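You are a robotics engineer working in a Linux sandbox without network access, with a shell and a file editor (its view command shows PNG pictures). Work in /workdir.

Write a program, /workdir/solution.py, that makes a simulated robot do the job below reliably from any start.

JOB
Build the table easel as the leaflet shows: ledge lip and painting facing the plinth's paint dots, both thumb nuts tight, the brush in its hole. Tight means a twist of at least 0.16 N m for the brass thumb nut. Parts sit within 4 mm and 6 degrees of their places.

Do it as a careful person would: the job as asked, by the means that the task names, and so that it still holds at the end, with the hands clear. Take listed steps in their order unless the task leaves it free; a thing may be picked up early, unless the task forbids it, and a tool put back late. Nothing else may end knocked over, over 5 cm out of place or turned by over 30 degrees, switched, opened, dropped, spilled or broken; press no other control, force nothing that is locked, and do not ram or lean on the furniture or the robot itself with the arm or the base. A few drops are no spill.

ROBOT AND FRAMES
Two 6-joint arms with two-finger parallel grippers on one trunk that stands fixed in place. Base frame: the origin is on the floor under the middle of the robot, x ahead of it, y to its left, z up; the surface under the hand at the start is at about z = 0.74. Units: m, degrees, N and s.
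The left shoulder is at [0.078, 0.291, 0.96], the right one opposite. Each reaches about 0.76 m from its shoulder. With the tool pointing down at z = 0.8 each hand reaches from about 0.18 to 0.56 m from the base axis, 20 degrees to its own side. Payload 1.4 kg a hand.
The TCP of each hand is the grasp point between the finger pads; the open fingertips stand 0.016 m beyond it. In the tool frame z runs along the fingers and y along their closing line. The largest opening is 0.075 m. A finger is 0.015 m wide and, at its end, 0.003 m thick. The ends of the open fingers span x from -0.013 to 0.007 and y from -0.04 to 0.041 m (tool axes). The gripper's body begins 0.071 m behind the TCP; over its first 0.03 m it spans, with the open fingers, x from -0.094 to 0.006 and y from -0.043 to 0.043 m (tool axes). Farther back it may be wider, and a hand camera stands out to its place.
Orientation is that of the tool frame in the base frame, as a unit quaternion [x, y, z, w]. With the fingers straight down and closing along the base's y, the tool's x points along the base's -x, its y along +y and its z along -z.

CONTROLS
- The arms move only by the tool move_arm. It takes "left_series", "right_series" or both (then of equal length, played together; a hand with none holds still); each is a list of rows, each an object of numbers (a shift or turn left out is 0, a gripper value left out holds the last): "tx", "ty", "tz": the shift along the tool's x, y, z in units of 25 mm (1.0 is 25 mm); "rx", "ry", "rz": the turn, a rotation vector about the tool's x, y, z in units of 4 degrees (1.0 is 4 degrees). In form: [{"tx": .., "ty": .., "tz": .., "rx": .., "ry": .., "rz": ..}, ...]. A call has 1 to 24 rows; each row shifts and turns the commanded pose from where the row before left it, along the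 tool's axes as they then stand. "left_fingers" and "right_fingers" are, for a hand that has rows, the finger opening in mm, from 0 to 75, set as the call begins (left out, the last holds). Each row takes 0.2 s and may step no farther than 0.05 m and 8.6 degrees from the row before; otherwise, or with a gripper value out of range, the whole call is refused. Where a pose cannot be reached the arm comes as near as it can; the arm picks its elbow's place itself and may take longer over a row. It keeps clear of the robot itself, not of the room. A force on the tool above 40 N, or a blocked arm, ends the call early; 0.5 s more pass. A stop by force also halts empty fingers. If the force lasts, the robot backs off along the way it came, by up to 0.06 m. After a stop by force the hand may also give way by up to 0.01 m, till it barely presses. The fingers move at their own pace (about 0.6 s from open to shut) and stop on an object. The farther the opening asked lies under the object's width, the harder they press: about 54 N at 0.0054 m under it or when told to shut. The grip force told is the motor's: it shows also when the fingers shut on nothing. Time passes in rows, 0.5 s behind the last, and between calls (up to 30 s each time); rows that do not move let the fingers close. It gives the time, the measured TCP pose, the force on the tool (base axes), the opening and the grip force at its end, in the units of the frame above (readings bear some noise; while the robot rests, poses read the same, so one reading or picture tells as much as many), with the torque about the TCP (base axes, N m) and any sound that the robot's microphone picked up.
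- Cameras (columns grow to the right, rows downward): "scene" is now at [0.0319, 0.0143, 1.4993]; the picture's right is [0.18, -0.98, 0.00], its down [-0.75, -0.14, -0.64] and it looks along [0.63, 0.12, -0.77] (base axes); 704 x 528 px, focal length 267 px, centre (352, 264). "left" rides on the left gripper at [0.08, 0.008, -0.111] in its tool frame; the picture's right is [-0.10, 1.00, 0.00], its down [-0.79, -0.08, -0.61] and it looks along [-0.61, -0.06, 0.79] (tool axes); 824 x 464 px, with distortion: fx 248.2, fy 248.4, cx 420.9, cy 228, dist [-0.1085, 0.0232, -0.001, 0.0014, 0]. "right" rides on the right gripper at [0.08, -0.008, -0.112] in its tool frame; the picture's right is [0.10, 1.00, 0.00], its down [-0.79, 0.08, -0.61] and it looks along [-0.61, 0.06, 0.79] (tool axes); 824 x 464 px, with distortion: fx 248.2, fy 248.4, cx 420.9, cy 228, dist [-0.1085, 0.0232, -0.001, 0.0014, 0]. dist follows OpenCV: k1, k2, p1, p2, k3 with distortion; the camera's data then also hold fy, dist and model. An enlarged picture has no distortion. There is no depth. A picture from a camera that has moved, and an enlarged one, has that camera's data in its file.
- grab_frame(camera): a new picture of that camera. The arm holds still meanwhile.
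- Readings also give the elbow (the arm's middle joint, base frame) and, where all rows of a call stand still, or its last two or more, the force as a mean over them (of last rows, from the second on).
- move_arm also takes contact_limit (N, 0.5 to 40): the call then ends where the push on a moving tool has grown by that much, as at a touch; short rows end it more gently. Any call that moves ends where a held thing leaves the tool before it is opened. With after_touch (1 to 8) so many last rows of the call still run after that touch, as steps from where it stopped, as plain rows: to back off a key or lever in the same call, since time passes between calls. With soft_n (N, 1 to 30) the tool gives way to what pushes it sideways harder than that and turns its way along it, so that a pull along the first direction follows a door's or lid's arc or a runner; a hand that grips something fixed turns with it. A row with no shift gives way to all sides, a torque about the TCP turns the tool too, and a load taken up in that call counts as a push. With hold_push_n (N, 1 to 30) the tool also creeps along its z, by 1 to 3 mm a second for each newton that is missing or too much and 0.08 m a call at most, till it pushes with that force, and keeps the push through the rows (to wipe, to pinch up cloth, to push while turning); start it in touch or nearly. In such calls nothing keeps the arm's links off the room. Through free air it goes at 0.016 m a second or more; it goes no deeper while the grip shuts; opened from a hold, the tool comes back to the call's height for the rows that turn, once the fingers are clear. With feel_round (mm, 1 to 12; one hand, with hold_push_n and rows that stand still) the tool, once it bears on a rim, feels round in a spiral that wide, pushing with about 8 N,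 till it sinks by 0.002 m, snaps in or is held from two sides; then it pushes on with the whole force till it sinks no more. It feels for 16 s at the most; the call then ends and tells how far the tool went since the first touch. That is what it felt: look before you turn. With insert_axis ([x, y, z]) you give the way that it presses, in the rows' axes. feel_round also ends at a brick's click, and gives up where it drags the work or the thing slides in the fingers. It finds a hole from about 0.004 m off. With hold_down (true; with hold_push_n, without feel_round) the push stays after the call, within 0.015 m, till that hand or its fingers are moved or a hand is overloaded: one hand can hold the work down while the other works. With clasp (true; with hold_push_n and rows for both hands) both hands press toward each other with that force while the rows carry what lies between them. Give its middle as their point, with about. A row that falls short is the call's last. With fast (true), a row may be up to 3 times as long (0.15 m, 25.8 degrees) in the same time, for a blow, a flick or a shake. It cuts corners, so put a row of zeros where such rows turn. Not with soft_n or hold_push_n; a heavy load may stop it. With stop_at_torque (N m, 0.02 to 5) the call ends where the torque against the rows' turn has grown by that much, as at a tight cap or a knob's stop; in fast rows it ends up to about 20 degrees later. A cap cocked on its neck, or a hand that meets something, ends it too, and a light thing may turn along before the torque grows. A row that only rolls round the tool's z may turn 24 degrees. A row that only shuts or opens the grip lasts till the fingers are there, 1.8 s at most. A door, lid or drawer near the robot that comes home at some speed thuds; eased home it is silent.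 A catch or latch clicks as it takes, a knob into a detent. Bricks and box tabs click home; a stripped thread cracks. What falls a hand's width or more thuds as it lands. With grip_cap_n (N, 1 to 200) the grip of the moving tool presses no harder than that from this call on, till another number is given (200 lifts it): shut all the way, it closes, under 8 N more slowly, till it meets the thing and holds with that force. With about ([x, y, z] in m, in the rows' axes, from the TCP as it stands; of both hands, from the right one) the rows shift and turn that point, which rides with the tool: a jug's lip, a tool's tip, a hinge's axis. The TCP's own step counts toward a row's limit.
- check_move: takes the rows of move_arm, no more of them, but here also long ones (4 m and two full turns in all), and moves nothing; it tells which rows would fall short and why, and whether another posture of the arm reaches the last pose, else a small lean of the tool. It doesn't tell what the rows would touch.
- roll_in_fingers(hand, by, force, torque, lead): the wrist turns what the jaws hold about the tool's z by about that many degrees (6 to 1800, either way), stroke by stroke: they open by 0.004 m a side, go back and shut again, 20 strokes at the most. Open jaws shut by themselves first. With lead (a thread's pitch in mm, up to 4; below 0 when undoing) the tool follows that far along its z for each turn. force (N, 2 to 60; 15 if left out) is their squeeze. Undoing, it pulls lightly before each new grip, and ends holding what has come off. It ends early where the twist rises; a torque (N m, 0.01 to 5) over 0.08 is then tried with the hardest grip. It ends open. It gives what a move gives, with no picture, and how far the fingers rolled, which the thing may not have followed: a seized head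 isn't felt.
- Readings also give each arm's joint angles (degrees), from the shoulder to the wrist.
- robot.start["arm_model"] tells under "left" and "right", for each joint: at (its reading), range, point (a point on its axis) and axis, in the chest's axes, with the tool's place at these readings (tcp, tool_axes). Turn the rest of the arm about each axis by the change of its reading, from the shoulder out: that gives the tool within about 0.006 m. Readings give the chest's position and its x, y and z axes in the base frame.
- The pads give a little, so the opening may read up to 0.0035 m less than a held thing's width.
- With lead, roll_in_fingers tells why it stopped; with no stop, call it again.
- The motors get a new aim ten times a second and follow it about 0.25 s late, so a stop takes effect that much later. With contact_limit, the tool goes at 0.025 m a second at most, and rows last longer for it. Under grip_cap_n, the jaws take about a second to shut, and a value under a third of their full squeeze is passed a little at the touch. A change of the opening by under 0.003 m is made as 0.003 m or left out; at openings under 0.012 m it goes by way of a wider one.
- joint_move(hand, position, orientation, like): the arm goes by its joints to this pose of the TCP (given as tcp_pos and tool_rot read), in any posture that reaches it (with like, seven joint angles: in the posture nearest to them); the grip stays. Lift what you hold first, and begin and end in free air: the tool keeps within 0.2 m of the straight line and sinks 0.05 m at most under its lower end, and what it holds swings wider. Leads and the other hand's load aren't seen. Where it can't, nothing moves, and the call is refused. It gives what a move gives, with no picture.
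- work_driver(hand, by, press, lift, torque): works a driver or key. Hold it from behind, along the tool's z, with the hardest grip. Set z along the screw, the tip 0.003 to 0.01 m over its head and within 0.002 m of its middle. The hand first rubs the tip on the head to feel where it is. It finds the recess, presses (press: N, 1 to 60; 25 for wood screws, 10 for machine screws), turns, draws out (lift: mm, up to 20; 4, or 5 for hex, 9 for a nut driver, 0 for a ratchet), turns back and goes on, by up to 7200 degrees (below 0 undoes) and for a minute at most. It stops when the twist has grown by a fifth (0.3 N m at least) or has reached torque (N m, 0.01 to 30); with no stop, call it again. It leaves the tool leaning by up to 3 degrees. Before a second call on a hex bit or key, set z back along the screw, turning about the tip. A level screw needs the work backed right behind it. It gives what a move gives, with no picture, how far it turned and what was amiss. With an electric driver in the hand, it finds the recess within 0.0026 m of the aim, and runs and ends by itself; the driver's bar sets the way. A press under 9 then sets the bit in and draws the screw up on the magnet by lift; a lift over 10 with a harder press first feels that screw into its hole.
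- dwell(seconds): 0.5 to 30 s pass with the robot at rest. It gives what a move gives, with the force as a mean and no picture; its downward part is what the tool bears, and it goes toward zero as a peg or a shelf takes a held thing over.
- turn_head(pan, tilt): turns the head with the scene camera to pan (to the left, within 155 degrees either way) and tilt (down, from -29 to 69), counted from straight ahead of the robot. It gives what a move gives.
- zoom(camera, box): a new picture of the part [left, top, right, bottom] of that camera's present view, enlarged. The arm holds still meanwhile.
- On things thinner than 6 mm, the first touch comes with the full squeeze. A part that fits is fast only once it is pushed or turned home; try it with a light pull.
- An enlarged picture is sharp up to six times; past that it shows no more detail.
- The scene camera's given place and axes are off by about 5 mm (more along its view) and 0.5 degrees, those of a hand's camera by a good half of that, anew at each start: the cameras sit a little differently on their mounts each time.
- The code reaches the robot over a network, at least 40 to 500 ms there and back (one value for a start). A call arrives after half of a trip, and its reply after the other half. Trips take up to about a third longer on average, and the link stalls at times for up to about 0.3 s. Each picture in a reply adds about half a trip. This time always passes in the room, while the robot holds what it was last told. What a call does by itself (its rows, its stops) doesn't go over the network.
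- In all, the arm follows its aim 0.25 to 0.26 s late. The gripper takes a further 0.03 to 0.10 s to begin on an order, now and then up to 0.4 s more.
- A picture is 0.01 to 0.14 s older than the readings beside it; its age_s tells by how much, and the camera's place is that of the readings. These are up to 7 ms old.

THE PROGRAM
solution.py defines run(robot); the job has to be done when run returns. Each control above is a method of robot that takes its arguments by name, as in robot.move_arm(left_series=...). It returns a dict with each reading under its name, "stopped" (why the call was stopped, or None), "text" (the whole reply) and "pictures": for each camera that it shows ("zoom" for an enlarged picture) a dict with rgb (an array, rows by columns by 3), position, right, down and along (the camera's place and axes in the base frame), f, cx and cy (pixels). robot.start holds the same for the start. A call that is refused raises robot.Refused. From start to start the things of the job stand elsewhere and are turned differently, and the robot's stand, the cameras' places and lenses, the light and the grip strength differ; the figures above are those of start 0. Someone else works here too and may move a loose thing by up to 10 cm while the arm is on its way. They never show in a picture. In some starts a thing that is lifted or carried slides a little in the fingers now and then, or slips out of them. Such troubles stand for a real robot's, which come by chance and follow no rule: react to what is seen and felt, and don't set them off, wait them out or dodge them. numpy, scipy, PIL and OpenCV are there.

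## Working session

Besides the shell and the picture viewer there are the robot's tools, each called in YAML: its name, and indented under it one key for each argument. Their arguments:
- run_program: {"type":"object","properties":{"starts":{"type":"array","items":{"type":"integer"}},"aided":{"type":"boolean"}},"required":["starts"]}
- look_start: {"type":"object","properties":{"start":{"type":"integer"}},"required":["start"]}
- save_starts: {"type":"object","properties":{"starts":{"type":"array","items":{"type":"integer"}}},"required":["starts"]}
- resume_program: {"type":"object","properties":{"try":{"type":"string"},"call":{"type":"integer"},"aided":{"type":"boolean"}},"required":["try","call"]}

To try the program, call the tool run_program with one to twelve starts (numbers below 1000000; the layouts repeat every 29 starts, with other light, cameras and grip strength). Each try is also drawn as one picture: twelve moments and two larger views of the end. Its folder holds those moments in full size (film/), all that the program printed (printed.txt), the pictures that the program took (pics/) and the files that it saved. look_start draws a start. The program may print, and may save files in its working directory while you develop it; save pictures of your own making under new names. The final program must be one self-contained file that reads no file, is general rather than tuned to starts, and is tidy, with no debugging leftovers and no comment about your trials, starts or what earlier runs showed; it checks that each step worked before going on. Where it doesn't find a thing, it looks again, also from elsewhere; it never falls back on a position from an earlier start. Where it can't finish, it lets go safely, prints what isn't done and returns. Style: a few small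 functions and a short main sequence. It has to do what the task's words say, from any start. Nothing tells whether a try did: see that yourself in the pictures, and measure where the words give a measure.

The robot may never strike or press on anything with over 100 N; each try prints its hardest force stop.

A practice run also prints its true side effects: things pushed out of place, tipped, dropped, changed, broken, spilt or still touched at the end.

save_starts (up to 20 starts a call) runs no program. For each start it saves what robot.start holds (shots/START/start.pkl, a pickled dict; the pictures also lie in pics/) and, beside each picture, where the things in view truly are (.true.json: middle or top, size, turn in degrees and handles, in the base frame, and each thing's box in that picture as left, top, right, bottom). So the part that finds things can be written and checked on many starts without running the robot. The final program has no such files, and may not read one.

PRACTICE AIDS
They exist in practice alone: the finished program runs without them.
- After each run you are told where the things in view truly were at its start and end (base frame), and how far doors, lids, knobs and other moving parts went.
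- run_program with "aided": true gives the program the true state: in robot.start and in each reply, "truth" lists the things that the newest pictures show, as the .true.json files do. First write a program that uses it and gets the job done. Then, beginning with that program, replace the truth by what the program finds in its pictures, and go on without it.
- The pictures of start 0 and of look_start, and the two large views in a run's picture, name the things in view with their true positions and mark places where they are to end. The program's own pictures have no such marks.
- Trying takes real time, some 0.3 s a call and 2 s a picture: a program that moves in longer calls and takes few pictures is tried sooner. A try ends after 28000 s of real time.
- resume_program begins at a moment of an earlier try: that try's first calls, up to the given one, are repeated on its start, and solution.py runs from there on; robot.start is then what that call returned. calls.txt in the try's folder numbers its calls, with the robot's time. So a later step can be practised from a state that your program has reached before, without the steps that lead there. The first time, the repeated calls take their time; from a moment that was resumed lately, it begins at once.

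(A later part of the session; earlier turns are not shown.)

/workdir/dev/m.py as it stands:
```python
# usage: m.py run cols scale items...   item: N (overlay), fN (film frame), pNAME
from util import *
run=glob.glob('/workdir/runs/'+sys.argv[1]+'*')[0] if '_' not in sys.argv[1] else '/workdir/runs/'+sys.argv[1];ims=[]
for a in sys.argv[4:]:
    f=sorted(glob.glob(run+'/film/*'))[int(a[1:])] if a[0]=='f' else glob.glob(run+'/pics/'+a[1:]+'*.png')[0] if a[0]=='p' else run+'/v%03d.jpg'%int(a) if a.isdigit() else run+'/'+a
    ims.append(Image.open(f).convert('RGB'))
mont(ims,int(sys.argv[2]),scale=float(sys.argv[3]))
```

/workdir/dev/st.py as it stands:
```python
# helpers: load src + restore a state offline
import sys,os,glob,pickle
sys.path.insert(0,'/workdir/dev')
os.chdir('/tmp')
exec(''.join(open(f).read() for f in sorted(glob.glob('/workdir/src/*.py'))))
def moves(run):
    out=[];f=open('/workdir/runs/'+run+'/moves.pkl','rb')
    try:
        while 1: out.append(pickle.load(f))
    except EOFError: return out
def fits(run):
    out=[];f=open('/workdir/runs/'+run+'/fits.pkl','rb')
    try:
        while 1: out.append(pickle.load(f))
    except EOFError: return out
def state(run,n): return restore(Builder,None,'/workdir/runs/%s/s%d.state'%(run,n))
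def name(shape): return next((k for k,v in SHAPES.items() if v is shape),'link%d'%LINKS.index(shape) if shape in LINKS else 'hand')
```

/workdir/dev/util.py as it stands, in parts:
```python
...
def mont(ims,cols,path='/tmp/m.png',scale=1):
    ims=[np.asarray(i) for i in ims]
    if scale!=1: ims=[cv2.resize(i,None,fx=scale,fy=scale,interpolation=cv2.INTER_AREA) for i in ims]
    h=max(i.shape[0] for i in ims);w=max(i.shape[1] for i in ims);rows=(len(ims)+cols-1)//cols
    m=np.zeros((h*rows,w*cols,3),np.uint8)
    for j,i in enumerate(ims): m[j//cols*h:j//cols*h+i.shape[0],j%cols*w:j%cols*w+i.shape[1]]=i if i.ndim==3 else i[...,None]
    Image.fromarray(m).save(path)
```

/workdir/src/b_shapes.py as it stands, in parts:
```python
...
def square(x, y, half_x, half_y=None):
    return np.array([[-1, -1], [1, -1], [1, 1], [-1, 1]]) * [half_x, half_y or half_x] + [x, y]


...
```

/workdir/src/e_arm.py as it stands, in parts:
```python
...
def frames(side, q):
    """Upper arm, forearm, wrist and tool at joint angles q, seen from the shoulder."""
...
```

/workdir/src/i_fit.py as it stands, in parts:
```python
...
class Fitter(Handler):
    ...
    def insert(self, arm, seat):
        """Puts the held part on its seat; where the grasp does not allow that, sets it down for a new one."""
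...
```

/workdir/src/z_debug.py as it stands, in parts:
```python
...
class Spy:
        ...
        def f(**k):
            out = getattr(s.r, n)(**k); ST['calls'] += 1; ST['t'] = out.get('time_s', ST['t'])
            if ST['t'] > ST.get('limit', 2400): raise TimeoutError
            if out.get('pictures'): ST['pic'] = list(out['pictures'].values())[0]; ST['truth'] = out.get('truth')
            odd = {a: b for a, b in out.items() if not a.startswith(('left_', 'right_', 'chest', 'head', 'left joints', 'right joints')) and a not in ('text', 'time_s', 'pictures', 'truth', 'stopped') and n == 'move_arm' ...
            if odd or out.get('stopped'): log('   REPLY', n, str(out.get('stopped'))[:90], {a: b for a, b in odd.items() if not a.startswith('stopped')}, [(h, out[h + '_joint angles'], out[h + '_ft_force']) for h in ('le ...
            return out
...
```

```bash
cd /workdir; sed -n '/STEP 12/,/not gripped/p' runs/038_start68/log.txt | cut -c1-170; echo; sed -n '/STEP 9/,/STEP 10/p' runs/038_start65/log.txt | grep -v "obs.*OK" | cut -c1-170
```

```text
[420 714s] STEP 12 fasten [1] cpu 90
[420 714s]   choose nut [538.7 -86.7 748.0] 85.0 1.1 right tilt 35 skew 0
[420 714s]   choose nut [538.7 -86.7 748.0] -85.0 0.5 right tilt 28 skew 0
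[420 714s]   choose nut [595.1 -273.6 748.0] 85.0 1.2 right tilt 35 skew 0
[420 714s]   choose nut [595.1 -273.6 748.0] -85.0 0.4 right tilt 28 skew 0
[420 714s]   choose nut [595.1 -273.6 748.0] -85.0 0.4 right tilt 28 skew 0
[425 730s]   obs nut right v180 OK 0.64 [1.5 -2.1 3.6 -0.1 -0.3 -0.1] -> [595.6 -275.1 748.4]
[425 730s]   search nut right v180 0.69 [595.6 -275.1 748.4 0.2 -1.1 120.4]
[427 733s]   obs nut right v181 OK 0.67 [0.1 -0.9 2.7 -0.1 -0.2 -0.1] -> [595.3 -275.1 749.0]
[427 733s]   search nut right v181 0.70 [595.3 -275.1 749.0 0.2 -1.1 120.4]
[431 742s]   settle 3 [-1.2 -0.6 0.3] [-0.3 -0.0 -0.2] droop [0.6 3.1 -2.3 0.1 0.3 -0.0]
[434 746s]   obs nut right v182 OK 0.75 [-0.3 -1.1 2.3 -0.1 -0.4 -0.1] -> [591.4 -275.1 776.4]
[434 746s] PICKED nut right w 26.2 [4.5 -0.4 11.2]
[435 746s]   obs plinth scene v183 OK 0.92 [-0.1 -0.1 -0.2 -0.1 0.1 -0.0] -> [357.0 45.7 766.0]
[437 752s]   obs nut right v184 OK 0.74 [-0.4 -0.4 0.7 0.4 0.5 -0.0] -> [379.4 -38.8 975.4]
[439 760s]   watch left True [443.5 328.7 1072.2]
[440 760s]   obs rail right v185 OK 0.92 [0.2 3.2 -0.5 -0.4 0.0 0.3] -> [382.4 48.6 931.0]
[440 760s]   obs nut right v185 OK 0.77 [-0.3 -0.4 0.4 0.1 0.0 -0.0] -> [378.9 -39.3 974.8]
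[440 760s]   inspect nut 1 [-4.4 -3.4 23.8] [0.1 -0.6 0.3]
[444 768s]   settle 3 [0.1 -0.1 -1.6] [0.2 -0.0 -0.0] droop [3.0 4.2 3.4 -0.3 -0.4 -0.1]
[445 768s]   obs rail right v186 OK 0.94 [0.0 -0.3 -0.5 0.3 0.1 -0.1] -> [382.6 48.7 930.9]
[445 768s]   obs nut right v186 OK 0.71 [-0.2 -0.3 1.0 0.6 0.7 0.0] -> [383.9 -34.8 963.3]
[445 768s]   inspect nut 1 [0.6 1.1 12.3] [-0.2 0.2 0.0]
[450 779s]   settle 5 [-0.8 -0.3 -0.9] [0.1 0.0 0.1] droop [4.8 3.5 6.9 0.1 -0.7 -0.2]
[451 779s]   obs rail right v187 OK 0.95 [-0.1 -0.2 -0.7 0.7 -0.1 -0.0] -> [382.7 48.9 930.9]
[451 779s]   obs nut right v187 OK 0.74 [-0.3 -0.3 0.6 0.6 0.8 0.1] -> [383.0 -34.8 964.0]
[451 779s]   inspect nut 1 [-0.4 1.0 13.0] [-0.2 0.2 -0.0]
[452 781s]   settle 1 [0.1 -0.3 2.0] [0.3 -0.0 0.2] droop [4.7 3.7 5.7 -0.1 -0.7 -0.1]
[453 781s]   obs rail right v188 OK 0.92 [-0.1 -0.8 -0.9 0.3 -0.1 0.0] -> [382.9 48.6 930.8]
[453 781s]   obs nut right v188 OK 0.70 [-0.3 -0.3 0.5 0.5 0.7 0.0] -> [383.5 -34.6 966.3]
[453 781s]   inspect nut 1 [-0.0 1.5 15.3] [-0.3 0.2 -0.0]
[454 784s]   press [-1] {} -> [4.8 -0.0 10.1] [-1.0 1.5 -0.2] [0.3, 1.5, 3.5]
[455 789s]   rub [10.1 4.0] -> [0.3 1.6 11.2] [-0.0 -0.1 0.1] [0.2, 2.1, 0.6]
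[456 791s]   press [-1] {} -> [6.8 -1.0 10.2] [-1.0 2.7 -0.2] [1.3, 3.4, 3.9]
[457 797s]   rub [10.2 6.0] -> [-1.2 2.1 8.1] [0.1 -0.8 0.1] [1.3, 2.7, -0.6]
[458 799s]   press [-1] {} -> [4.4 0.7 5.0] [-0.5 1.4 -0.1] [0.7, 2.6, 4.0]
[459 804s]   rub [5.0 8.0] -> [-3.7 3.4 0.1] [0.4 -1.6 0.4] [1.4, 2.1, 0.1]
[460 806s]   press [-1] {} -> [-0.3 3.0 -1.4] [-0.4 -0.7 0.1] [-0.5, 0.0, -0.6]
[461 806s]   obs rail right v189 FAIL 0.39 [-3.0 -1.2 -0.9 -0.0 -0.0 0.2] -> [382.9 48.9 930.8]
[461 806s]   obs nut right v189 OK 0.81 [-0.3 -0.4 0.1 0.5 0.5 -0.1] -> [384.0 -32.4 949.3]
[461 806s]   inspect nut 1 [0.4 3.7 -1.7] [-0.5 -0.6 -0.0]
[466 811s]   obs nut left v190 FAIL 0.18 [-2.0 -0.5 -0.7 0.1 -0.3 -0.1] -> [383.6 -36.0 951.0]
[466 811s]   obs nut right v191 OK 0.76 [-2.6 4.9 -3.7 0.0 0.1 0.2] -> [383.3 -34.9 950.5]
[466 811s]   inspect nut 1 [0.7 3.7 -0.5] [0.1 0.1 0.0]
[466 811s] SEATED nut [25.7 -81.3 184.5] [1.3 -3.6 -0.5 0.1 0.1 0.0]
[467 811s]   obs plinth scene v192 OK 0.85 [-0.3 -0.6 -0.2 -0.0 0.2 -0.0] -> [357.1 45.6 766.0]
[467 811s] STROKES right 18 [105.0 -30.0]
[472 824s]   obs nut right v193 OK 0.70 [-0.4 0.6 -2.7 -0.5 -0.1 0.0] -> [383.1 -35.6 949.9]
[475 830s]   settle 2 [1.2 0.5 1.3] [0.1 0.1 0.0] droop [4.2 3.9 0.8 0.0 0.0 0.0]
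[477 836s]   stroke False [1.4 0.1 0.2] [-1.0 4.8 0.1] 0.06
[479 838s]    REPLY move_arm None {'heard': 'thud'} [('right', [38.1, 35.1, 0.0, 61.6, 81.1, 106.5, 68.1], [-0.1, 0.7, -0.2])]
[482 847s]   settle 2 [1.0 0.1 -0.7] [0.3 -0.1 -0.2] droop [3.5 5.0 2.5 0.0 0.1 -0.0]
[483 848s] TROUBLE the nut was not gripped ['main', 'run', 'attempt', 'fasten', 'tighten']

[322 542s] STEP 9 fit ['canvas'] cpu 75
[322 542s]   choose canvas [636.0 378.8 797.7] 0.0 inf left tilt 40 skew 0
[322 542s]   choose canvas [636.0 378.8 797.7] None 3.3 left tilt 60 skew -16
[333 563s]   settle 4 [0.3 -0.9 1.6] [0.1 0.1 -0.1] droop [-0.4 1.2 0.4 -0.0 0.1 0.0]
[338 570s] PICKED canvas left w 11.0 [0.2 -6.7 33.5]
[342 579s]   obs canvas left v131 FAIL 0.38 [0.2 3.3 -0.5 -0.1 -0.2 -1.4] -> [479.2 165.9 819.5]
[346 587s] SETDOWN canvas [487.9 157.7 790.0 -0.0 -0.0 -172.4]
[346 587s]   choose canvas [487.9 157.7 790.0] 0.0 1.5 left tilt 0 skew 0
[353 600s]   settle 0 [1.1 -0.4 0.1] [0.1 0.4 -0.1] droop [0.0 0.0 2.2 0.0 0.0 0.0]
[356 603s] PICKED canvas left w 11.0 [-0.5 19.1 39.0]
[361 618s]   watch right True [78.1 -38.5 1026.6]
[364 618s]   inspect canvas 3 [-1.9 5.0 24.2] [3.7 0.3 -0.1]
[368 626s]   settle 3 [0.1 0.2 0.6] [0.0 -0.0 -0.0] droop [-0.8 -0.4 2.7 -0.2 -0.1 -0.0]
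[371 626s]   inspect canvas 3 [-1.9 0.5 12.7] [-0.2 0.3 -0.1]
[375 635s]   settle 4 [0.1 0.3 -0.5] [0.1 -0.0 -0.2] droop [-2.0 0.7 3.2 0.0 -0.2 -0.1]
[378 635s]   inspect canvas 3 [-1.1 0.2 12.4] [-0.1 0.2 0.1]
[380 640s]   settle 2 [-0.1 0.3 -0.2] [0.1 0.1 -0.0] droop [-1.6 0.4 4.2 -0.1 -0.3 -0.1]
[383 640s]   inspect canvas 3 [-1.7 0.9 12.6] [0.0 0.2 0.0]
[384 643s]   press [-2] {} -> [0.4 -0.5 -1.1] [-0.0 -0.1 0.1] [1.1, 0.1, 1.5]
[386 643s]   inspect canvas 2 [0.6 -0.1 -1.0] [-0.2 -0.1 0.1]
[392 648s]   inspect canvas 3 [-0.1 -0.5 -0.9] [-0.0 0.0 -0.2]
[392 648s] SEATED canvas [24.9 -0.5 81.1] [-0.1 -0.5 -0.9 -0.0 0.0 -0.2]
[392 648s] STEP 10 fit ['clamp bar'] cpu 85
```

```bash
cd /workdir/dev; python m.py 038_start68 3 0.7 185 187 188 189 190 191; sed -n '/STEP 8/,/STEP 9/p' ../runs/038_start65/log.txt | grep -v "obs.*OK" | cut -c1-170 | tail -12;  sed -n '/STEP 13/,$p' ../runs/038_start65/log.txt | grep -v "obs.*OK\|stroke\|settle" | cut -c1-170
```

```text
[309 528s]   inspect ledge 3 [-0.0 0.3 140.9] [0.2 0.0 -0.5]
[310 531s]   press [126] {} -> [0.3 -0.9 128.0] [-0.1 -0.4 0.0] [0.2, 0.0, -0.4]
[313 531s]   obs upright left v121 FAIL 0.00 [-0.0 0.0 -0.0 0.0 0.0 -0.0] -> [374.2 9.0 849.2]
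[313 531s]   obs upright left v121 FAIL 0.00 [0.0 0.0 -0.0 -0.0 0.0 -0.0] -> [377.2 178.5 849.0]
[313 531s]   inspect ledge 3 [0.3 -0.0 128.2] [-0.1 -0.3 0.0]
[314 534s]   press [113.2 0.0 0.0] {} -> [-0.0 -0.7 115.2] [0.1 -0.0 -0.0] [0.5, -0.3, 0.4]
[315 536s]   press [100.2 0.0 0.0] {} -> [-0.0 -0.6 100.5] [0.1 0.2 -0.0] [1.0, -0.6, -0.2]
[316 538s]   press [92.4 0.0 0.0] {} -> [0.1 -0.3 94.6] [-0.1 -0.2 -0.0] [0.0, -0.6, -0.1]
[318 539s]    REPLY move_arm None {'heard': 'thud'} [('left', [23.3, 13.0, 0.0, 106.8, 57.7, 88.2, 113.1], [0.7, -0.2, -1.6])]
[322 542s]   inspect ledge 3 [0.1 -0.2 -1.0] [0.1 0.4 -0.0]
[322 542s] SEATED ledge [25.2 -0.3 31.0] [0.2 -0.3 -1.0 0.1 0.4 -0.0]
[322 542s] STEP 9 fit ['canvas'] cpu 75
[675 1172s] STEP 13 fasten [2] cpu 128
[675 1172s]   choose nut [674.6 -282.0 750.2] 85.0 inf left tilt 70 skew 0
[675 1172s]   choose nut [674.6 -282.0 750.2] None inf left tilt 70 skew 0
[675 1172s]   choose nut [674.6 -282.0 750.2] None 1.6 right tilt 42 skew 0
[675 1172s]   choose brush [629.7 -267.1 815.0] None 3.2 right tilt 60 skew 0
[675 1172s]   choose brush [629.7 -267.1 815.0] None 3.2 right tilt 60 skew 0
[686 1192s] PICKED brush right w 9.6 [-0.3 7.7 14.4]
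[686 1192s] TROUBLE there is no room to set the brush down ['fit', 'pick', 'make_room', 'set_down']
[686 1192s] TROUBLE there is no room to set the brush down ['run', 'attempt', 'recover', 'set_down']
[686 1192s] TROUBLE there is no room to set the brush down ['run', 'attempt', 'recover', 'set_down']
[692 1205s] SETDOWN brush [541.7 -446.4 746.0 19.1 -117.2 -117.2]
[692 1205s]   choose nut [673.4 -283.9 749.9] 85.0 inf left tilt 70 skew 0
[692 1205s]   choose nut [673.4 -283.9 749.9] None inf left tilt 70 skew 0
[692 1205s] TROUBLE the nut was out of reach ['fasten', 'fit', 'pick', 'make_room', 'fetch']
[694 1211s]   search nut scene v255 0.82 [676.1 -283.5 747.6 3.4 10.4 28.8]
[695 1211s]   search nut scene v256 0.80 [675.3 -283.4 748.3 -4.9 9.9 -60.8]
[695 1211s]   choose nut [675.3 -283.4 748.3] 85.0 2.5 right tilt 42 skew 0
[704 1225s] PICKED nut right w 26.4 [-2.5 -4.9 9.8]
[709 1236s]   watch left True [224.5 367.6 1064.0]
[711 1236s]   inspect nut 2 [1.8 0.5 19.0] [-0.5 0.8 -0.5]
[717 1244s]   inspect nut 2 [0.5 0.0 12.1] [-0.0 0.3 -0.0]
[718 1246s]   press [-1] {} -> [-0.4 -0.1 -0.4] [0.2 0.0 -0.1] [4.4, 5.6, 2.1]
[720 1246s]   inspect nut 2 [0.4 0.0 -0.7] [0.4 -0.0 -0.1]
[726 1252s]   inspect nut 3 [0.6 -0.7 -1.2] [0.3 0.1 -0.0]
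[726 1252s] SEATED nut [25.6 84.2 183.8] [0.4 -0.9 -1.2 0.3 0.1 -0.0]
[727 1252s] STROKES left 13 [60.0 -105.0]
[818 1493s]    REPLY move_arm stopped in row 3 (left hand): the torque grew by the amount asked; the commanded pose is n {} []
[831 1507s]   inspect nut 2 [-0.5 -0.0 -0.2] [0.1 0.1 1.1]
[831 1507s] SEATED nut [24.5 85.0 177.8] [-0.5 -0.0 -0.2 0.1 0.1 1.1]
[831 1507s] STEP 14 fit ['brush'] cpu 135
[831 1507s]   choose brush [541.7 -446.4 746.0] -85.0 5.3 right tilt 60 skew 0
[835 1517s] TROUBLE out of reach of the right arm ['attempt', 'fit', 'pick', 'line', 'joints']
[835 1517s]   choose brush [540.1 -445.0 749.1] -85.0 inf left tilt 20 skew 0
[835 1517s]   choose brush [540.1 -445.0 749.1] None inf left tilt 20 skew 0
[845 1540s] TROUBLE the brush was out of reach ['attempt', 'fit', 'pick', 'make_room', 'fetch']
[846 1540s]   search brush right v277 0.42 None
[848 1545s]   search brush scene v278 0.71 [540.2 -442.3 745.7 25.9 -112.0 -113.5]
[849 1545s]   search brush scene v279 0.68 [540.1 -442.4 746.1 25.8 -113.1 -112.9]
[849 1545s]   choose brush [540.1 -442.4 746.1] -85.0 inf left tilt 20 skew 0
[849 1545s]   choose brush [540.1 -442.4 746.1] None inf left tilt 20 skew 0
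[855 1561s] TROUBLE the brush was out of reach ['attempt', 'fit', 'pick', 'make_room', 'fetch']
[856 1561s]   search brush right v281 0.70 [535.2 -445.8 745.3 28.7 -111.0 -111.0]
[857 1561s]   search brush right v282 0.45 [535.2 -445.8 745.3 28.7 -111.0 -111.0]
[857 1561s]   search brush right v281 0.44 None
[859 1567s]   search brush scene v283 0.71 [535.3 -441.8 745.6 28.7 -109.8 -111.7]
[860 1567s]   search brush scene v284 0.76 [534.9 -441.4 746.2 28.7 -111.5 -110.8]
[860 1567s]   choose brush [534.9 -441.4 746.2] -85.0 inf left tilt 20 skew 0
[860 1567s]   choose brush [534.9 -441.4 746.2] None inf left tilt 20 skew 0
[866 1583s] TROUBLE the brush was out of reach ['attempt', 'fit', 'pick', 'make_room', 'fetch']
[867 1583s]   search brush right v286 0.44 None
[869 1588s]   search brush scene v287 0.73 [529.6 -440.3 745.6 31.1 -108.1 -109.9]
[870 1588s]   search brush scene v288 0.45 [529.6 -440.3 745.6 31.1 -108.1 -109.9]
[870 1588s]   search brush scene v287 0.20 None
[874 1588s]   search brush scene v289 0.82 [529.8 -439.8 745.9 31.1 -109.1 -109.5]
[875 1588s]   search brush scene v293 0.76 [529.3 -440.2 746.2 31.1 -109.8 -109.0]
[875 1588s]   choose brush [529.3 -440.2 746.2] -85.0 inf left tilt 20 skew 0
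[875 1588s]   choose brush [529.3 -440.2 746.2] None inf left tilt 20 skew 0
[881 1608s] TROUBLE the brush was out of reach ['attempt', 'fit', 'pick', 'make_room', 'fetch']
[882 1608s]   search brush right v295 0.80 [525.0 -445.4 749.2 37.4 -104.1 -104.7]
[883 1608s]   search brush right v296 0.76 [524.4 -445.3 748.7 37.4 -103.8 -104.8]
[883 1608s]   choose brush [524.4 -445.3 748.7] -85.0 inf left tilt 20 skew 0
[883 1608s]   choose brush [524.4 -445.3 748.7] None inf left tilt 20 skew 0
[889 1621s] TROUBLE the brush was out of reach ['attempt', 'fit', 'pick', 'make_room', 'fetch']
[890 1621s]   search brush right v298 0.47 None
[892 1627s]   search brush scene v299 0.49 None
[896 1627s]   search brush scene v300 0.85 [519.0 -443.6 745.9 44.2 -98.3 -98.8]
[897 1627s]   search brush scene v304 0.61 [519.0 -443.6 745.9 44.2 -98.3 -98.8]
[897 1627s]   choose brush [519.0 -443.6 745.9] -85.0 inf left tilt 20 skew 0
[897 1627s]   choose brush [519.0 -443.6 745.9] None inf left tilt 20 skew 0
[904 1647s] TROUBLE the brush was out of reach ['attempt', 'fit', 'pick', 'make_room', 'fetch']
[904 1647s] TROUBLE the brush was out of reach ['<module>', 'run', 'main', 'run', 'attempt']
[904 1647s] STEP 15 recover [] cpu 163
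[904 1647s] STEP 16 clear_away [] cpu 163
[905 1652s] END cpu 163
```

View /tmp/m.png

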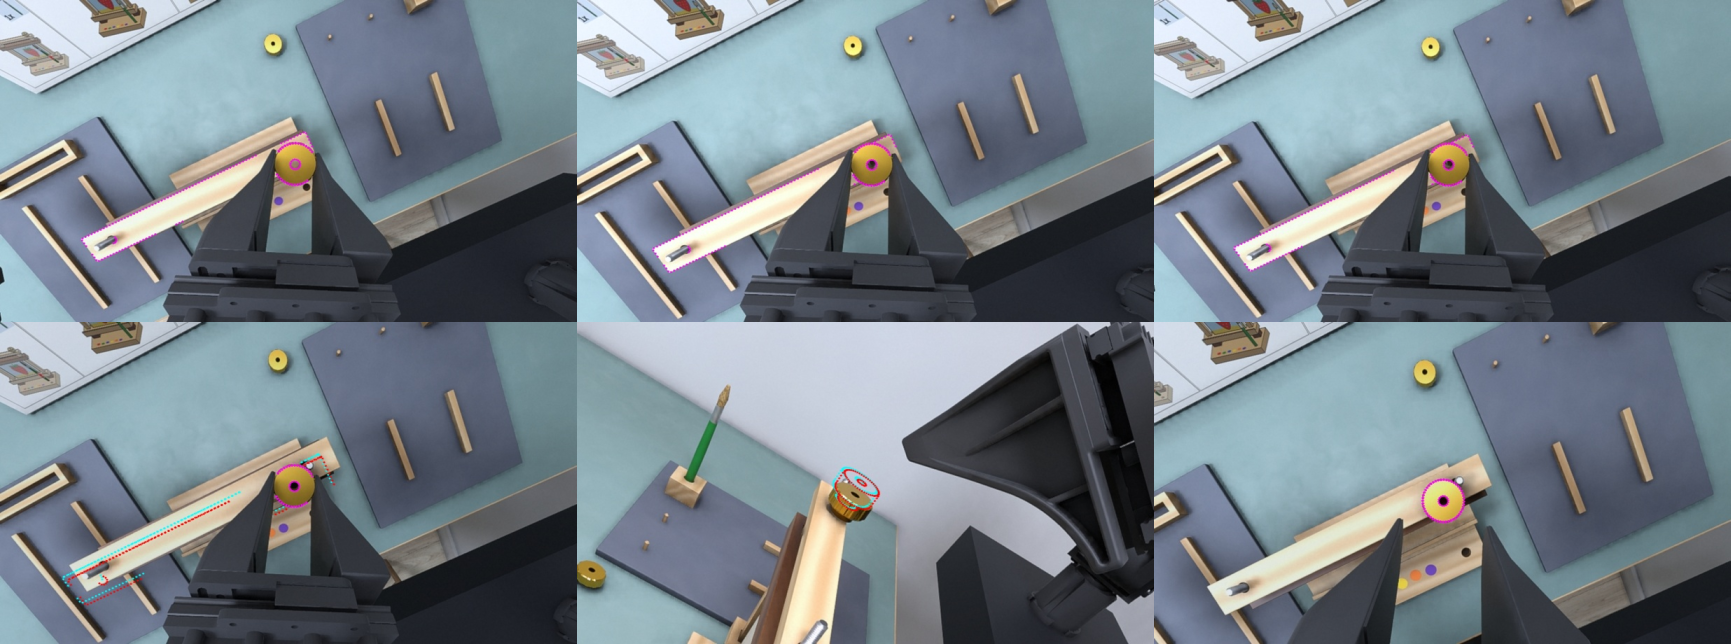

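```bash
cd /workdir/dev; python - <<'E'
from util import *
import glob
def files(run): return [f for f in sorted(glob.glob('/workdir/runs/%s/pics/*.png'%run)) if not f.split('/')[-1].startswith('000')]
F=files('038_start68');ims=[]
for n in (185,186,188):
    a=np.array(Image.open(F[n-1]).convert('RGB'));o=np.array(Image.open('/workdir/runs/038_start68/v%03d.jpg'%n))
    ims+=[a[170:290,360:480],o[170:290,360:480],o[300:420,90:210]]
mont([cv2.resize(i,None,fx=4,fy=4,interpolation=cv2.INTER_CUBIC) for i in ims],3)
E
for s in 58 59 60 61 62 63 64 66 67 71; do echo -n "$s: "; sed -n '/STEP 12/,/STEP 14/p' ../runs/038_start$s/log.txt | grep "inspect nut\|press\|rub\|SEATED" | sed 's/^\[[^]]*\] *//; s/inspect nut \([0-9]\) \[\([^]]*\)\].*/i\1(\2)/; s/press.*-> \[\([^]]*\)\].*/P(\1)/; s/rub.*/R/; s/SEATED.*/|/' | tr '\n' ' ' | cut -c1-700; echo; done
```

```text
58: i2(-0.1 -2.2 21.7) i2(-0.7 -2.6 12.4) i2(-0.6 -2.5 13.8) i2(-0.8 -2.0 15.7) P(6.6 1.1 7.6) R P(6.9 0.4 7.7) R P(1.0 1.1 -1.3) i2(0.0 -0.3 -1.2) i2(0.0 -0.9 -0.6) | i2(-0.4 0.1 0.2) | i2(0.1 -0.6 22.0) i2(-1.4 0.4 15.0) i2(-2.5 0.5 11.3) i2(-3.2 0.8 12.9) P(3.4 1.2 8.4) R P(3.8 1.7 9.7) R P(4.8 1.7 9.3) R P(4.4 1.0 9.8) i2(2.7 1.3 8.6) i2(-5.5 -0.1 15.0) i2(-3.4 1.7 12.7) i2(-2.2 0.5 11.8) P(-0.2 -0.2 -0.2) i2(-1.7 0.5 -1.0) i2(3.1 -0.9 -0.8) | i2(0.2 -0.2 -0.2) | 

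59: i2(-1.7 -3.3 21.2) i2(-0.2 0.0 13.3) P(7.9 -0.3 9.2) R P(-0.7 -0.3 -0.4) i2(0.5 -0.5 -0.0) i2(0.0 1.7 -0.1) | i2(-0.2 0.3 -0.3) | i2(-1.3 1.0 17.2) i2(0.4 -0.5 13.6) P(0.4 1.0 -0.3) i2(0.5 0.9 -0.8) i2(-0.1 -0.4 -0.6) | i2(0.2 -0.5 -0.0) | 

60: i3(-1.8 -7.1 20.0) i3(0.1 0.4 12.9) P(1.5 4.3 8.4) R P(1.2 4.8 8.6) R P(2.7 5.0 8.1) R P(1.6 5.2 8.9) i3(2.8 4.6 8.7) i3(1.6 0.8 12.0) i3(0.6 0.3 13.3) P(0.6 3.0 8.6) R P(1.7 3.7 8.6) R P(2.2 2.4 4.2) R P(1.5 2.0 4.6) i3(4.7 1.6 4.1) i3(0.6 -1.2 14.1) i3(1.8 0.0 15.9) i3(0.5 -0.5 14.5) P(2.1 3.0 4.5) R P(1.9 4.2 3.8) R P(2.9 2.1 4.2) R P(2.2 4.3 3.8) i3(2.8 4.8 4.0) i2(-0.9 -1.7 23.0) i2(2.1 -0.6 13.3) i2(1.8 0.7 14.3) i2(2.1 0.6 14.5) P(6.2 0.2 8.4) R P(6.6 1.0 8.4) R P(7.2 1.3 8.5) R P(7.2 1.1 8.1) i2(6.7 5.2 8.2) i2(2.7 -0.6 13.7) i2(1.0 0.5 12.2) i2(2.1 0.5 14.4) P(-0.2 -0.3 1.1) i2(1.0 1.2 0.8) i2(4.7 1.4 -0.4) | i1(1.3 -0.0 -0.2) i2(1.0 0.5 -1.3) | i1(-1.1 -1.3 17.4) i1(-0.0 -1.1 14.4)

61: i3(3.1 -4.6 21.8) i3(0.4 -2.1 14.3) i3(0.4 -2.1 13.6) i3(1.1 -1.7 13.6) P(1.8 3.6 8.6) R P(-0.1 5.1 8.2) R P(1.6 2.9 8.1) R P(0.4 -1.5 0.8) i3(0.3 -0.2 1.0) i3(0.4 -4.1 -1.1) | i2(-0.1 -0.1 -0.5) | i2(-4.6 -7.5 21.6) i2(-1.3 -0.6 15.7) i2(-1.3 0.3 14.0) i2(-0.7 0.2 12.3) P(0.1 0.7 -0.4) i2(0.6 0.2 -0.7) i2(0.3 0.3 -0.3) | i2(-0.4 0.0 -0.2) | 

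62: i3(-0.8 2.0 23.2) i3(-0.2 -0.3 13.0) P(-0.3 2.0 -0.7) i3(-0.2 0.8 -1.0) i3(-0.7 -1.9 -0.2) | i2(0.4 0.5 -0.9) | i2(-7.1 -1.0 17.7) i2(-2.1 0.2 12.5) i1(-2.6 0.5 14.2) i1(-2.0 -0.0 12.3) P(0.0 1.2 0.2) i2(-1.1 0.6 -0.6) i2(1.6 -0.9 -0.4) | i2(-0.3 -1.4 -0.2) | 

63: i2(-1.9 -0.6 23.6) i2(0.1 -1.9 14.2) i2(0.0 -1.1 13.6) i2(0.4 -0.6 12.0) P(6.3 -4.4 8.8) R P(-1.7 1.0 -1.2) i2(-0.6 0.7 -0.8) i3(1.3 0.2 -2.1) | i2(0.3 -0.2 0.0) | i2(-1.2 -0.1 19.2) i2(-0.9 -0.1 15.8) P(-0.4 0.2 -1.6) i2(-0.8 0.1 -0.8) i2(0.8 0.9 -0.4) | i2(-0.1 0.6 -0.5) | 

64: i1(1.0 -1.4 24.9) i1(0.1 -0.8 12.8) P(0.6 0.1 0.3) i1(-0.6 -0.1 0.2) i3(-2.5 0.2 -0.4) | i2(-0.4 -0.1 -0.6) | i2(-3.5 -3.0 22.3) i2(-0.7 -0.3 15.1) P(-0.8 0.3 3.3) R P(-1.7 -1.7 0.0) i2(0.5 -1.1 -0.9) i2(-1.6 -1.6 -0.8) | i1(0.2 -0.6 0.2) | 

66: i2(-10.3 -0.7 11.6) i2(-0.9 -1.6 13.2) i2(-0.2 -1.3 16.4) i2(0.8 -1.1 12.7) P(3.3 1.4 8.1) R P(4.6 0.2 8.7) R P(4.5 0.3 8.7) R P(4.3 0.4 8.3) i2(8.2 -2.4 9.3) i2(1.9 -2.0 12.0) i2(0.9 -1.2 13.9) i2(0.2 -0.5 12.5) P(-0.2 0.3 0.6) i2(0.1 -0.6 0.7) i2(0.3 0.3 -0.2) | i1(0.0 0.0 -0.0) i2(0.5 0.2 -0.8) | i2(-8.9 -6.4 13.7) i2(-1.3 -0.7 13.2) i2(-0.9 0.3 13.1) P(0.3 0.7 -0.9) i2(-0.7 0.2 -1.6) i3(0.4 1.1 -1.8) | i2(-0.1 0.1 -0.9) | 

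67: i3(0.9 0.2 21.4) i3(-0.6 -0.5 13.6) P(0.6 0.1 -1.1) i3(-0.1 -0.1 -1.1) i3(-1.4 -0.9 -0.2) | i2(-0.5 0.0 -0.1) | i2(-0.4 -0.0 19.8) i2(-1.5 -0.9 12.7) i2(-1.2 -0.6 12.0) i2(-1.5 -1.0 13.8) P(0.4 1.2 -0.2) i2(-0.3 0.2 -0.3) i2(-0.8 -0.5 -0.2) | i2(-0.4 0.1 -0.2) | 

71: i2(-4.5 -2.1 15.3) i2(-1.0 1.0 14.1) i2(-0.7 0.1 13.2) P(-0.1 -0.1 0.7) i2(-0.6 -0.4 -0.8) i2(1.5 1.3 -0.4) | i2(0.3 0.2 -0.1) | i2(2.2 -0.6 23.0) i2(-0.9 -0.8 13.1) i2(-0.1 -0.5 11.7) P(0.9 -0.5 0.1) i2(-1.1 -0.9 -0.9) i3(-0.4 0.7 -1.5) | i2(-0.3 0.0 -0.4) | 
```

View /tmp/m.png

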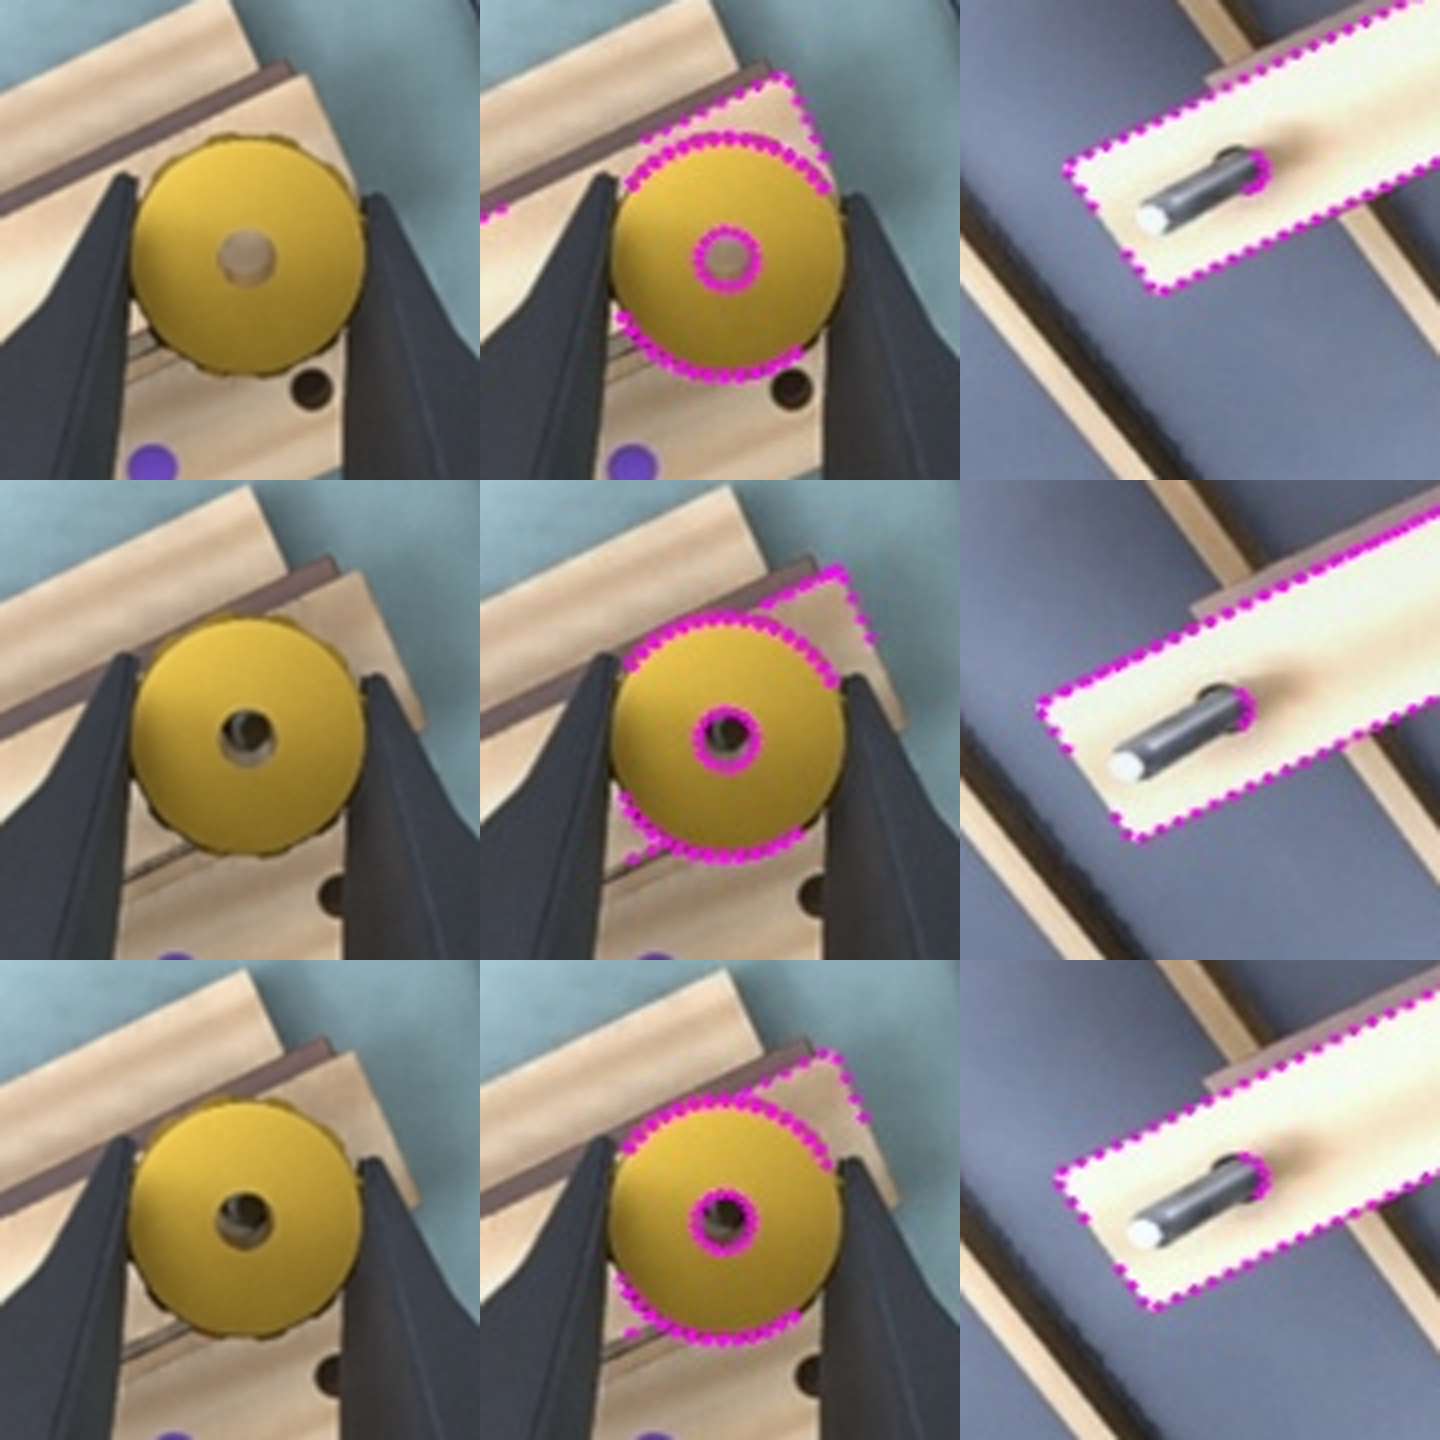

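```bash
cd /workdir; sed -n '/STEP 12/,/STEP 14/p' runs/038_start58/log.txt | grep -v "stroke\|choose" | awk '/PICKED/{p=1} /press/{if(p)print; p=0} p' | cut -c1-150;  sed -n '/STEP 13/,/STEP 14/p' runs/038_start62/log.txt | awk '/PICKED/{p=1} /press/{if(p)print; p=0} p' | cut -c1-150
```

```text
[504 856s] PICKED nut left w 26.5 [-0.0 -0.9 12.1]
[505 856s]   obs plinth scene v214 OK 0.85 [-0.8 0.5 0.0 -0.1 0.1 0.1] -> [359.6 147.6 766.0]
[508 866s]   obs nut left v215 OK 0.76 [0.8 1.3 0.4 0.2 -0.2 0.2] -> [383.5 228.2 973.1]
[509 870s]   watch right True [229.1 -47.5 1061.2]
[511 870s]   obs rail left v216 OK 0.86 [-1.7 -2.8 0.2 -0.1 -0.7 -0.5] -> [383.2 145.5 931.0]
[511 870s]   obs rail right v217 OK 0.79 [-3.4 2.1 0.8 -0.3 0.7 0.7] -> [383.2 146.1 931.2]
[511 870s]   obs nut left v216 OK 0.80 [0.3 0.1 0.5 0.2 -0.1 0.2] -> [383.1 229.0 972.8]
[511 870s]   obs nut right v217 OK 0.81 [-2.0 0.6 -0.1 -1.0 0.4 0.2] -> [383.0 228.7 972.7]
[511 870s]   inspect nut 2 [-0.1 -2.2 21.7] [1.0 -0.2 -0.0]
[517 883s]   settle 5 [0.1 -0.5 -1.5] [-0.0 0.0 0.3] droop [-2.5 0.9 3.1 0.1 -0.3 0.0]
[519 883s]   obs rail left v218 OK 0.86 [0.0 0.1 -0.5 -0.2 0.1 0.0] -> [383.5 146.1 931.2]
[519 883s]   obs rail right v219 OK 0.86 [-1.3 0.9 0.0 -0.2 0.2 -0.0] -> [383.1 146.5 931.2]
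[519 883s]   obs nut left v218 OK 0.81 [0.1 -0.1 0.0 0.3 -0.1 -0.0] -> [382.4 228.9 963.4]
[519 883s]   obs nut right v219 OK 0.79 [-1.2 0.5 -0.2 -0.7 0.4 0.1] -> [382.3 228.8 963.4]
[519 883s]   inspect nut 2 [-0.7 -2.6 12.4] [0.2 -0.0 -0.3]
[522 890s]   settle 3 [-0.3 -0.6 -0.3] [0.1 -0.1 0.1] droop [-2.2 1.5 3.3 0.2 -0.5 0.2]
[524 890s]   obs rail left v220 OK 0.91 [0.4 -0.2 -0.5 0.1 0.1 0.1] -> [383.5 146.3 931.1]
[524 890s]   obs rail right v221 OK 0.89 [-1.1 0.7 0.1 -0.1 0.1 -0.0] -> [383.2 146.7 931.1]
[524 890s]   obs nut left v220 OK 0.77 [0.1 -0.1 -0.1 0.4 -0.1 0.0] -> [382.4 229.1 964.7]
[524 890s]   obs nut right v221 OK 0.81 [-0.9 0.6 0.3 -0.5 0.1 0.0] -> [382.4 229.1 964.8]
[524 890s]   inspect nut 2 [-0.6 -2.5 13.8] [0.1 -0.0 -0.1]
[526 895s]   settle 2 [-0.1 0.7 1.5] [0.1 -0.0 -0.1] droop [-2.6 1.6 2.8 0.2 -0.5 0.1]
[528 895s]   obs rail left v222 OK 0.88 [0.6 0.4 -0.3 -0.1 0.1 0.2] -> [383.7 146.9 931.1]
[528 895s]   obs rail right v223 OK 0.95 [-1.1 0.3 -0.1 0.0 0.0 -0.0] -> [383.4 147.1 931.1]
[528 895s]   obs nut left v222 OK 0.78 [0.2 -0.0 0.2 0.3 -0.1 0.1] -> [382.5 230.1 966.7]
[528 895s]   obs nut right v223 OK 0.81 [-0.9 0.3 -0.2 -0.5 0.1 0.1] -> [382.5 230.1 966.7]
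[528 895s]   inspect nut 2 [-0.8 -2.0 15.7] [0.1 -0.1 0.1]
[529 898s]   press [-1] {} -> [6.6 1.1 7.6] [-1.4 1.6 -0.0] [1.6, -0.3, 4.6]
[661 1215s] PICKED nut right w 26.0 [8.3 2.1 9.1]
[662 1215s]   obs plinth scene v235 OK 0.83 [0.2 0.0 -0.1 -0.1 0.1 -0.1] -> [359.6 147.6 766.0]
[664 1221s]   obs nut right v236 OK 0.70 [0.6 -0.3 -0.1 -0.3 -1.2 0.0] -> [383.5 62.2 974.8]
[665 1225s]   watch left True [350.3 371.6 1087.6]
[667 1225s]   obs rail right v237 OK 0.94 [-1.5 0.1 -0.5 -0.5 -0.2 -0.6] -> [383.3 147.7 931.0]
[667 1225s]   obs rail left v238 OK 0.93 [2.0 -1.0 -0.4 0.3 1.1 -0.4] -> [384.7 147.1 931.0]
[667 1225s]   obs nut right v237 OK 0.75 [-0.4 -0.3 -1.0 0.2 1.1 -0.1] -> [384.1 61.6 974.2]
[667 1225s]   obs nut left v238 OK 0.87 [0.8 0.4 -1.7 1.4 1.4 -0.1] -> [384.0 61.6 973.0]
[667 1225s]   inspect nut 2 [0.1 -0.6 22.0] [-0.6 -0.3 -0.2]
[668 1228s]   settle 0 [0.5 0.1 1.7] [0.1 -0.2 -0.2] droop [-1.0 -4.4 -4.6 0.0 0.0 0.0]
[670 1228s]   obs rail right v239 OK 0.97 [-0.7 -0.0 -0.9 -0.6 -0.2 0.2] -> [384.4 147.3 931.1]
[670 1228s]   obs rail left v240 OK 0.93 [0.8 -0.6 -0.2 0.1 0.7 -0.2] -> [385.0 147.0 931.1]
[670 1228s]   obs nut right v239 OK 0.71 [-0.1 -0.2 -0.3 0.1 -0.4 -0.2] -> [382.8 62.5 966.2]
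[670 1228s]   obs nut left v240 OK 0.87 [0.6 0.4 -0.4 0.7 0.3 -0.1] -> [382.8 62.5 966.0]
[670 1228s]   inspect nut 2 [-1.4 0.4 15.0] [-0.2 -0.4 0.0]
[672 1233s]   settle 2 [-0.5 -0.1 -1.9] [-0.1 -0.4 -0.0] droop [-1.3 -3.6 0.3 -0.0 -0.5 0.1]
[674 1233s]   obs rail right v241 OK 0.97 [-0.8 -0.2 -0.7 -0.5 -0.2 0.1] -> [384.5 147.1 931.1]
[674 1233s]   obs rail left v242 OK 0.92 [0.7 -0.6 -0.1 0.1 0.6 -0.1] -> [384.9 146.9 931.1]
[674 1233s]   obs nut right v241 OK 0.74 [0.0 -0.2 -0.5 -0.0 -0.7 0.1] -> [381.7 62.5 962.6]
[674 1233s]   obs nut left v242 OK 0.91 [0.8 0.3 -0.5 0.2 0.7 -0.1] -> [381.7 62.5 962.3]
[674 1233s]   inspect nut 2 [-2.5 0.5 11.3] [0.0 -0.4 -0.1]
[679 1244s]   settle 5 [0.3 -0.9 -0.6] [-0.1 -0.0 0.0] droop [0.2 -3.3 5.4 0.4 -0.9 0.0]
[681 1244s]   obs rail right v243 OK 0.91 [1.1 -1.2 -0.5 -0.5 0.3 -0.1] -> [385.7 146.3 931.2]
[681 1244s]   obs rail left v244 OK 0.91 [-0.3 0.1 -0.3 -0.0 0.2 0.1] -> [385.6 146.4 931.1]
[681 1244s]   obs nut right v243 OK 0.76 [-0.3 -0.2 -0.6 0.0 0.3 -0.2] -> [381.7 62.3 964.3]
[681 1244s]   obs nut left v244 OK 0.90 [-0.1 0.2 -0.7 0.1 0.3 -0.1] -> [381.6 62.4 963.9]
[681 1244s]   inspect nut 2 [-3.2 0.8 12.9] [-0.1 -0.1 -0.1]
[682 1247s]   press [-1] {} -> [3.4 1.2 8.4] [-1.4 1.4 -0.2] [0.7, 1.0, 2.6]
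[601 1079s] PICKED nut right w 26.7 [-5.8 3.1 9.4]
[602 1079s]   obs plinth scene v226 OK 0.89 [-0.1 -0.2 -0.1 0.0 0.1 -0.0] -> [366.0 139.2 766.0]
[604 1086s]   obs nut right v227 OK 0.69 [0.1 0.4 0.1 0.2 1.0 0.2] -> [385.8 53.5 969.4]
[605 1091s]   watch left True [393.3 338.7 1052.1]
[607 1091s]   obs rail right v228 OK 0.97 [1.0 0.5 -0.4 -1.8 0.3 0.1] -> [391.9 139.9 931.0]
[607 1091s]   obs rail left v229 OK 0.94 [0.7 -0.9 0.2 0.8 -0.1 -0.4] -> [392.7 139.4 930.9]
[607 1091s]   obs nut right v228 OK 0.74 [0.0 0.3 -0.1 0.4 1.3 0.2] -> [385.9 53.3 969.0]
[607 1091s]   obs nut left v229 OK 0.83 [0.5 0.0 -0.5 0.4 -0.2 -0.0] -> [386.0 53.3 968.7]
[607 1091s]   inspect nut 2 [-7.1 -1.0 17.7] [0.5 1.4 0.1]
[613 1103s]   settle 5 [0.8 -0.4 -0.8] [-0.1 0.1 0.1] droop [4.2 0.0 6.2 0.3 -1.0 -0.0]
[615 1103s]   obs rail right v230 OK 0.95 [1.2 -0.9 -0.2 -0.5 0.2 0.1] -> [393.5 138.6 931.0]
[615 1103s]   obs rail left v231 OK 0.95 [-1.3 -0.1 0.1 0.3 -0.4 -0.1] -> [392.9 138.7 931.0]
[615 1103s]   obs nut right v230 OK 0.83 [0.2 0.2 -0.2 -0.1 -0.0 -0.0] -> [391.2 53.7 964.0]
[615 1103s]   obs nut left v231 OK 0.80 [-0.6 0.0 -1.0 0.4 -0.2 -0.1] -> [391.1 53.7 963.5]
[615 1103s]   inspect nut 2 [-2.1 0.2 12.5] [-0.1 -0.2 0.1]
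[616 1106s]   settle 1 [0.6 0.1 0.5] [-0.1 0.1 0.0] droop [3.8 -0.0 5.9 0.4 -0.9 0.0]
[617 1106s]   obs rail right v232 OK 0.95 [1.3 -0.6 -0.2 -0.5 0.3 -0.1] -> [393.8 138.1 931.0]
[617 1106s]   obs nut right v232 OK 0.80 [0.2 0.2 -0.2 0.0 0.5 0.0] -> [391.5 53.5 965.2]
[617 1106s]   inspect nut 1 [-2.6 0.5 14.2] [-0.0 -0.2 0.0]
[618 1108s]   settle 1 [-0.1 0.3 -1.9] [-0.2 0.0 -0.1] droop [3.9 -0.2 7.0 0.5 -0.9 0.0]
[619 1108s]   obs rail right v233 OK 0.97 [-0.0 0.3 -0.3 -0.7 0.0 0.0] -> [393.8 138.2 931.0]
[619 1108s]   obs nut right v233 OK 0.80 [0.0 0.2 -0.0 0.1 0.9 0.0] -> [392.2 53.1 963.3]
[619 1108s]   inspect nut 1 [-2.0 -0.0 12.3] [0.0 -0.0 0.1]
[620 1110s]   press [-1] {} -> [0.0 1.2 0.2] [0.1 -0.2 0.1] [1.8, 3.9, 3.7]
```

```bash
cd /workdir; export OMP_NUM_THREADS=1; cat > /tmp/cr.py <<'E'
import sys,re; sys.path.insert(0,'/workdir/dev')
from st import *
def files(run): return [f for f in sorted(glob.glob('/workdir/runs/%s/pics/*.png'%run)) if not f.split('/')[-1].startswith('000')]
for s in (58,62,68,67,60):
    run='038_start%d'%s;F=files(run);M=moves(run);calls=np.array([m['call'] for m in M]);seen=set();D=[]
    for f in fits(run):
        if f[2]=='scene' or f[0] in seen: continue
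        seen.add(f[0]);c=int(F[f[0]-1].split('/')[-1][:3]);ms=[m for m in M if m['call']<c and m['arm']==f[2]]
        if not ms or c-ms[-1]['call']>2 or 'settle' not in ms[-1]['by']: continue
        side=1 if f[2]=='right' else -1;m=ms[-1]
        d=(frames(side,f[5])[-1]-frames(side,m['q'])[-1])[:3,3];D.append(d)
        if m['held']=='nut' and s in (58,62,68): print(s,c,f[2],d,'dq',' '.join('%.2f'%v for v in f[5]-m['q']),'aim-q',' '.join('%.2f'%v for v in m['aim']-m['q']))
    print(s,'rms',np.sqrt(np.mean(np.square(D),0)),len(D))
E
python /tmp/cr.py; sed -n 1,3p runs/038_start58/calls.txt; sed -n 515,530p runs/038_start58/calls.txt | cut -c1-160
```

```text
58 514 left [0.6 -80.9 8.1] dq -3.62 3.47 -4.46 -0.07 -4.65 206.46 aim-q 0.08 -0.89 0.92 -0.23 0.44 0.07
58 517 left [-0.3 -83.0 6.3] dq -3.49 3.53 -4.22 -0.25 -5.15 206.47 aim-q 0.22 -0.84 1.17 -0.64 0.19 0.03
58 522 left [-0.8 -83.9 -4.3] dq -3.29 3.60 -1.89 -2.51 -5.12 206.92 aim-q 0.19 -0.93 1.22 -0.58 0.38 0.27
58 526 left [-0.9 -83.3 -4.3] dq -3.50 3.53 -1.83 -2.54 -5.34 206.71 aim-q -0.03 -0.99 0.95 -0.23 0.35 0.13
58 rms [25.9 160.9 78.7] 19
62 480 left [-2.4 -84.1 -3.0] dq -4.68 0.95 7.40 2.39 -27.27 86.48 aim-q -0.16 0.78 -0.76 -0.26 0.05 -0.17
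62 rms [52.2 231.0 82.4] 15
68 450 right [-167.2 9.5 89.4] dq 18.29 -65.48 56.22 -48.61 12.50 173.83 aim-q -0.03 1.05 -1.94 0.58 0.57 0.20
68 rms [125.3 164.3 130.1] 21
67 rms [54.9 173.2 97.1] 8
60 rms [103.8 130.1 83.1] 20
1 3.5 s move_arm
2 6.7 s move_arm
3 6.8 s zoom
515 878.7 s move_arm
516 880.8 s move_arm
517 882.9 s move_arm
518 883.1 s zoom
519 883.4 s zoom
520 885.8 s move_arm
521 887.9 s move_arm
522 890.0 s move_arm
523 890.2 s zoom
524 890.5 s zoom
525 893.0 s move_arm
526 895.1 s move_arm
527 895.3 s zoom
528 895.6 s zoom
529 898.3 s move_arm
530 903.8 s move_arm
```

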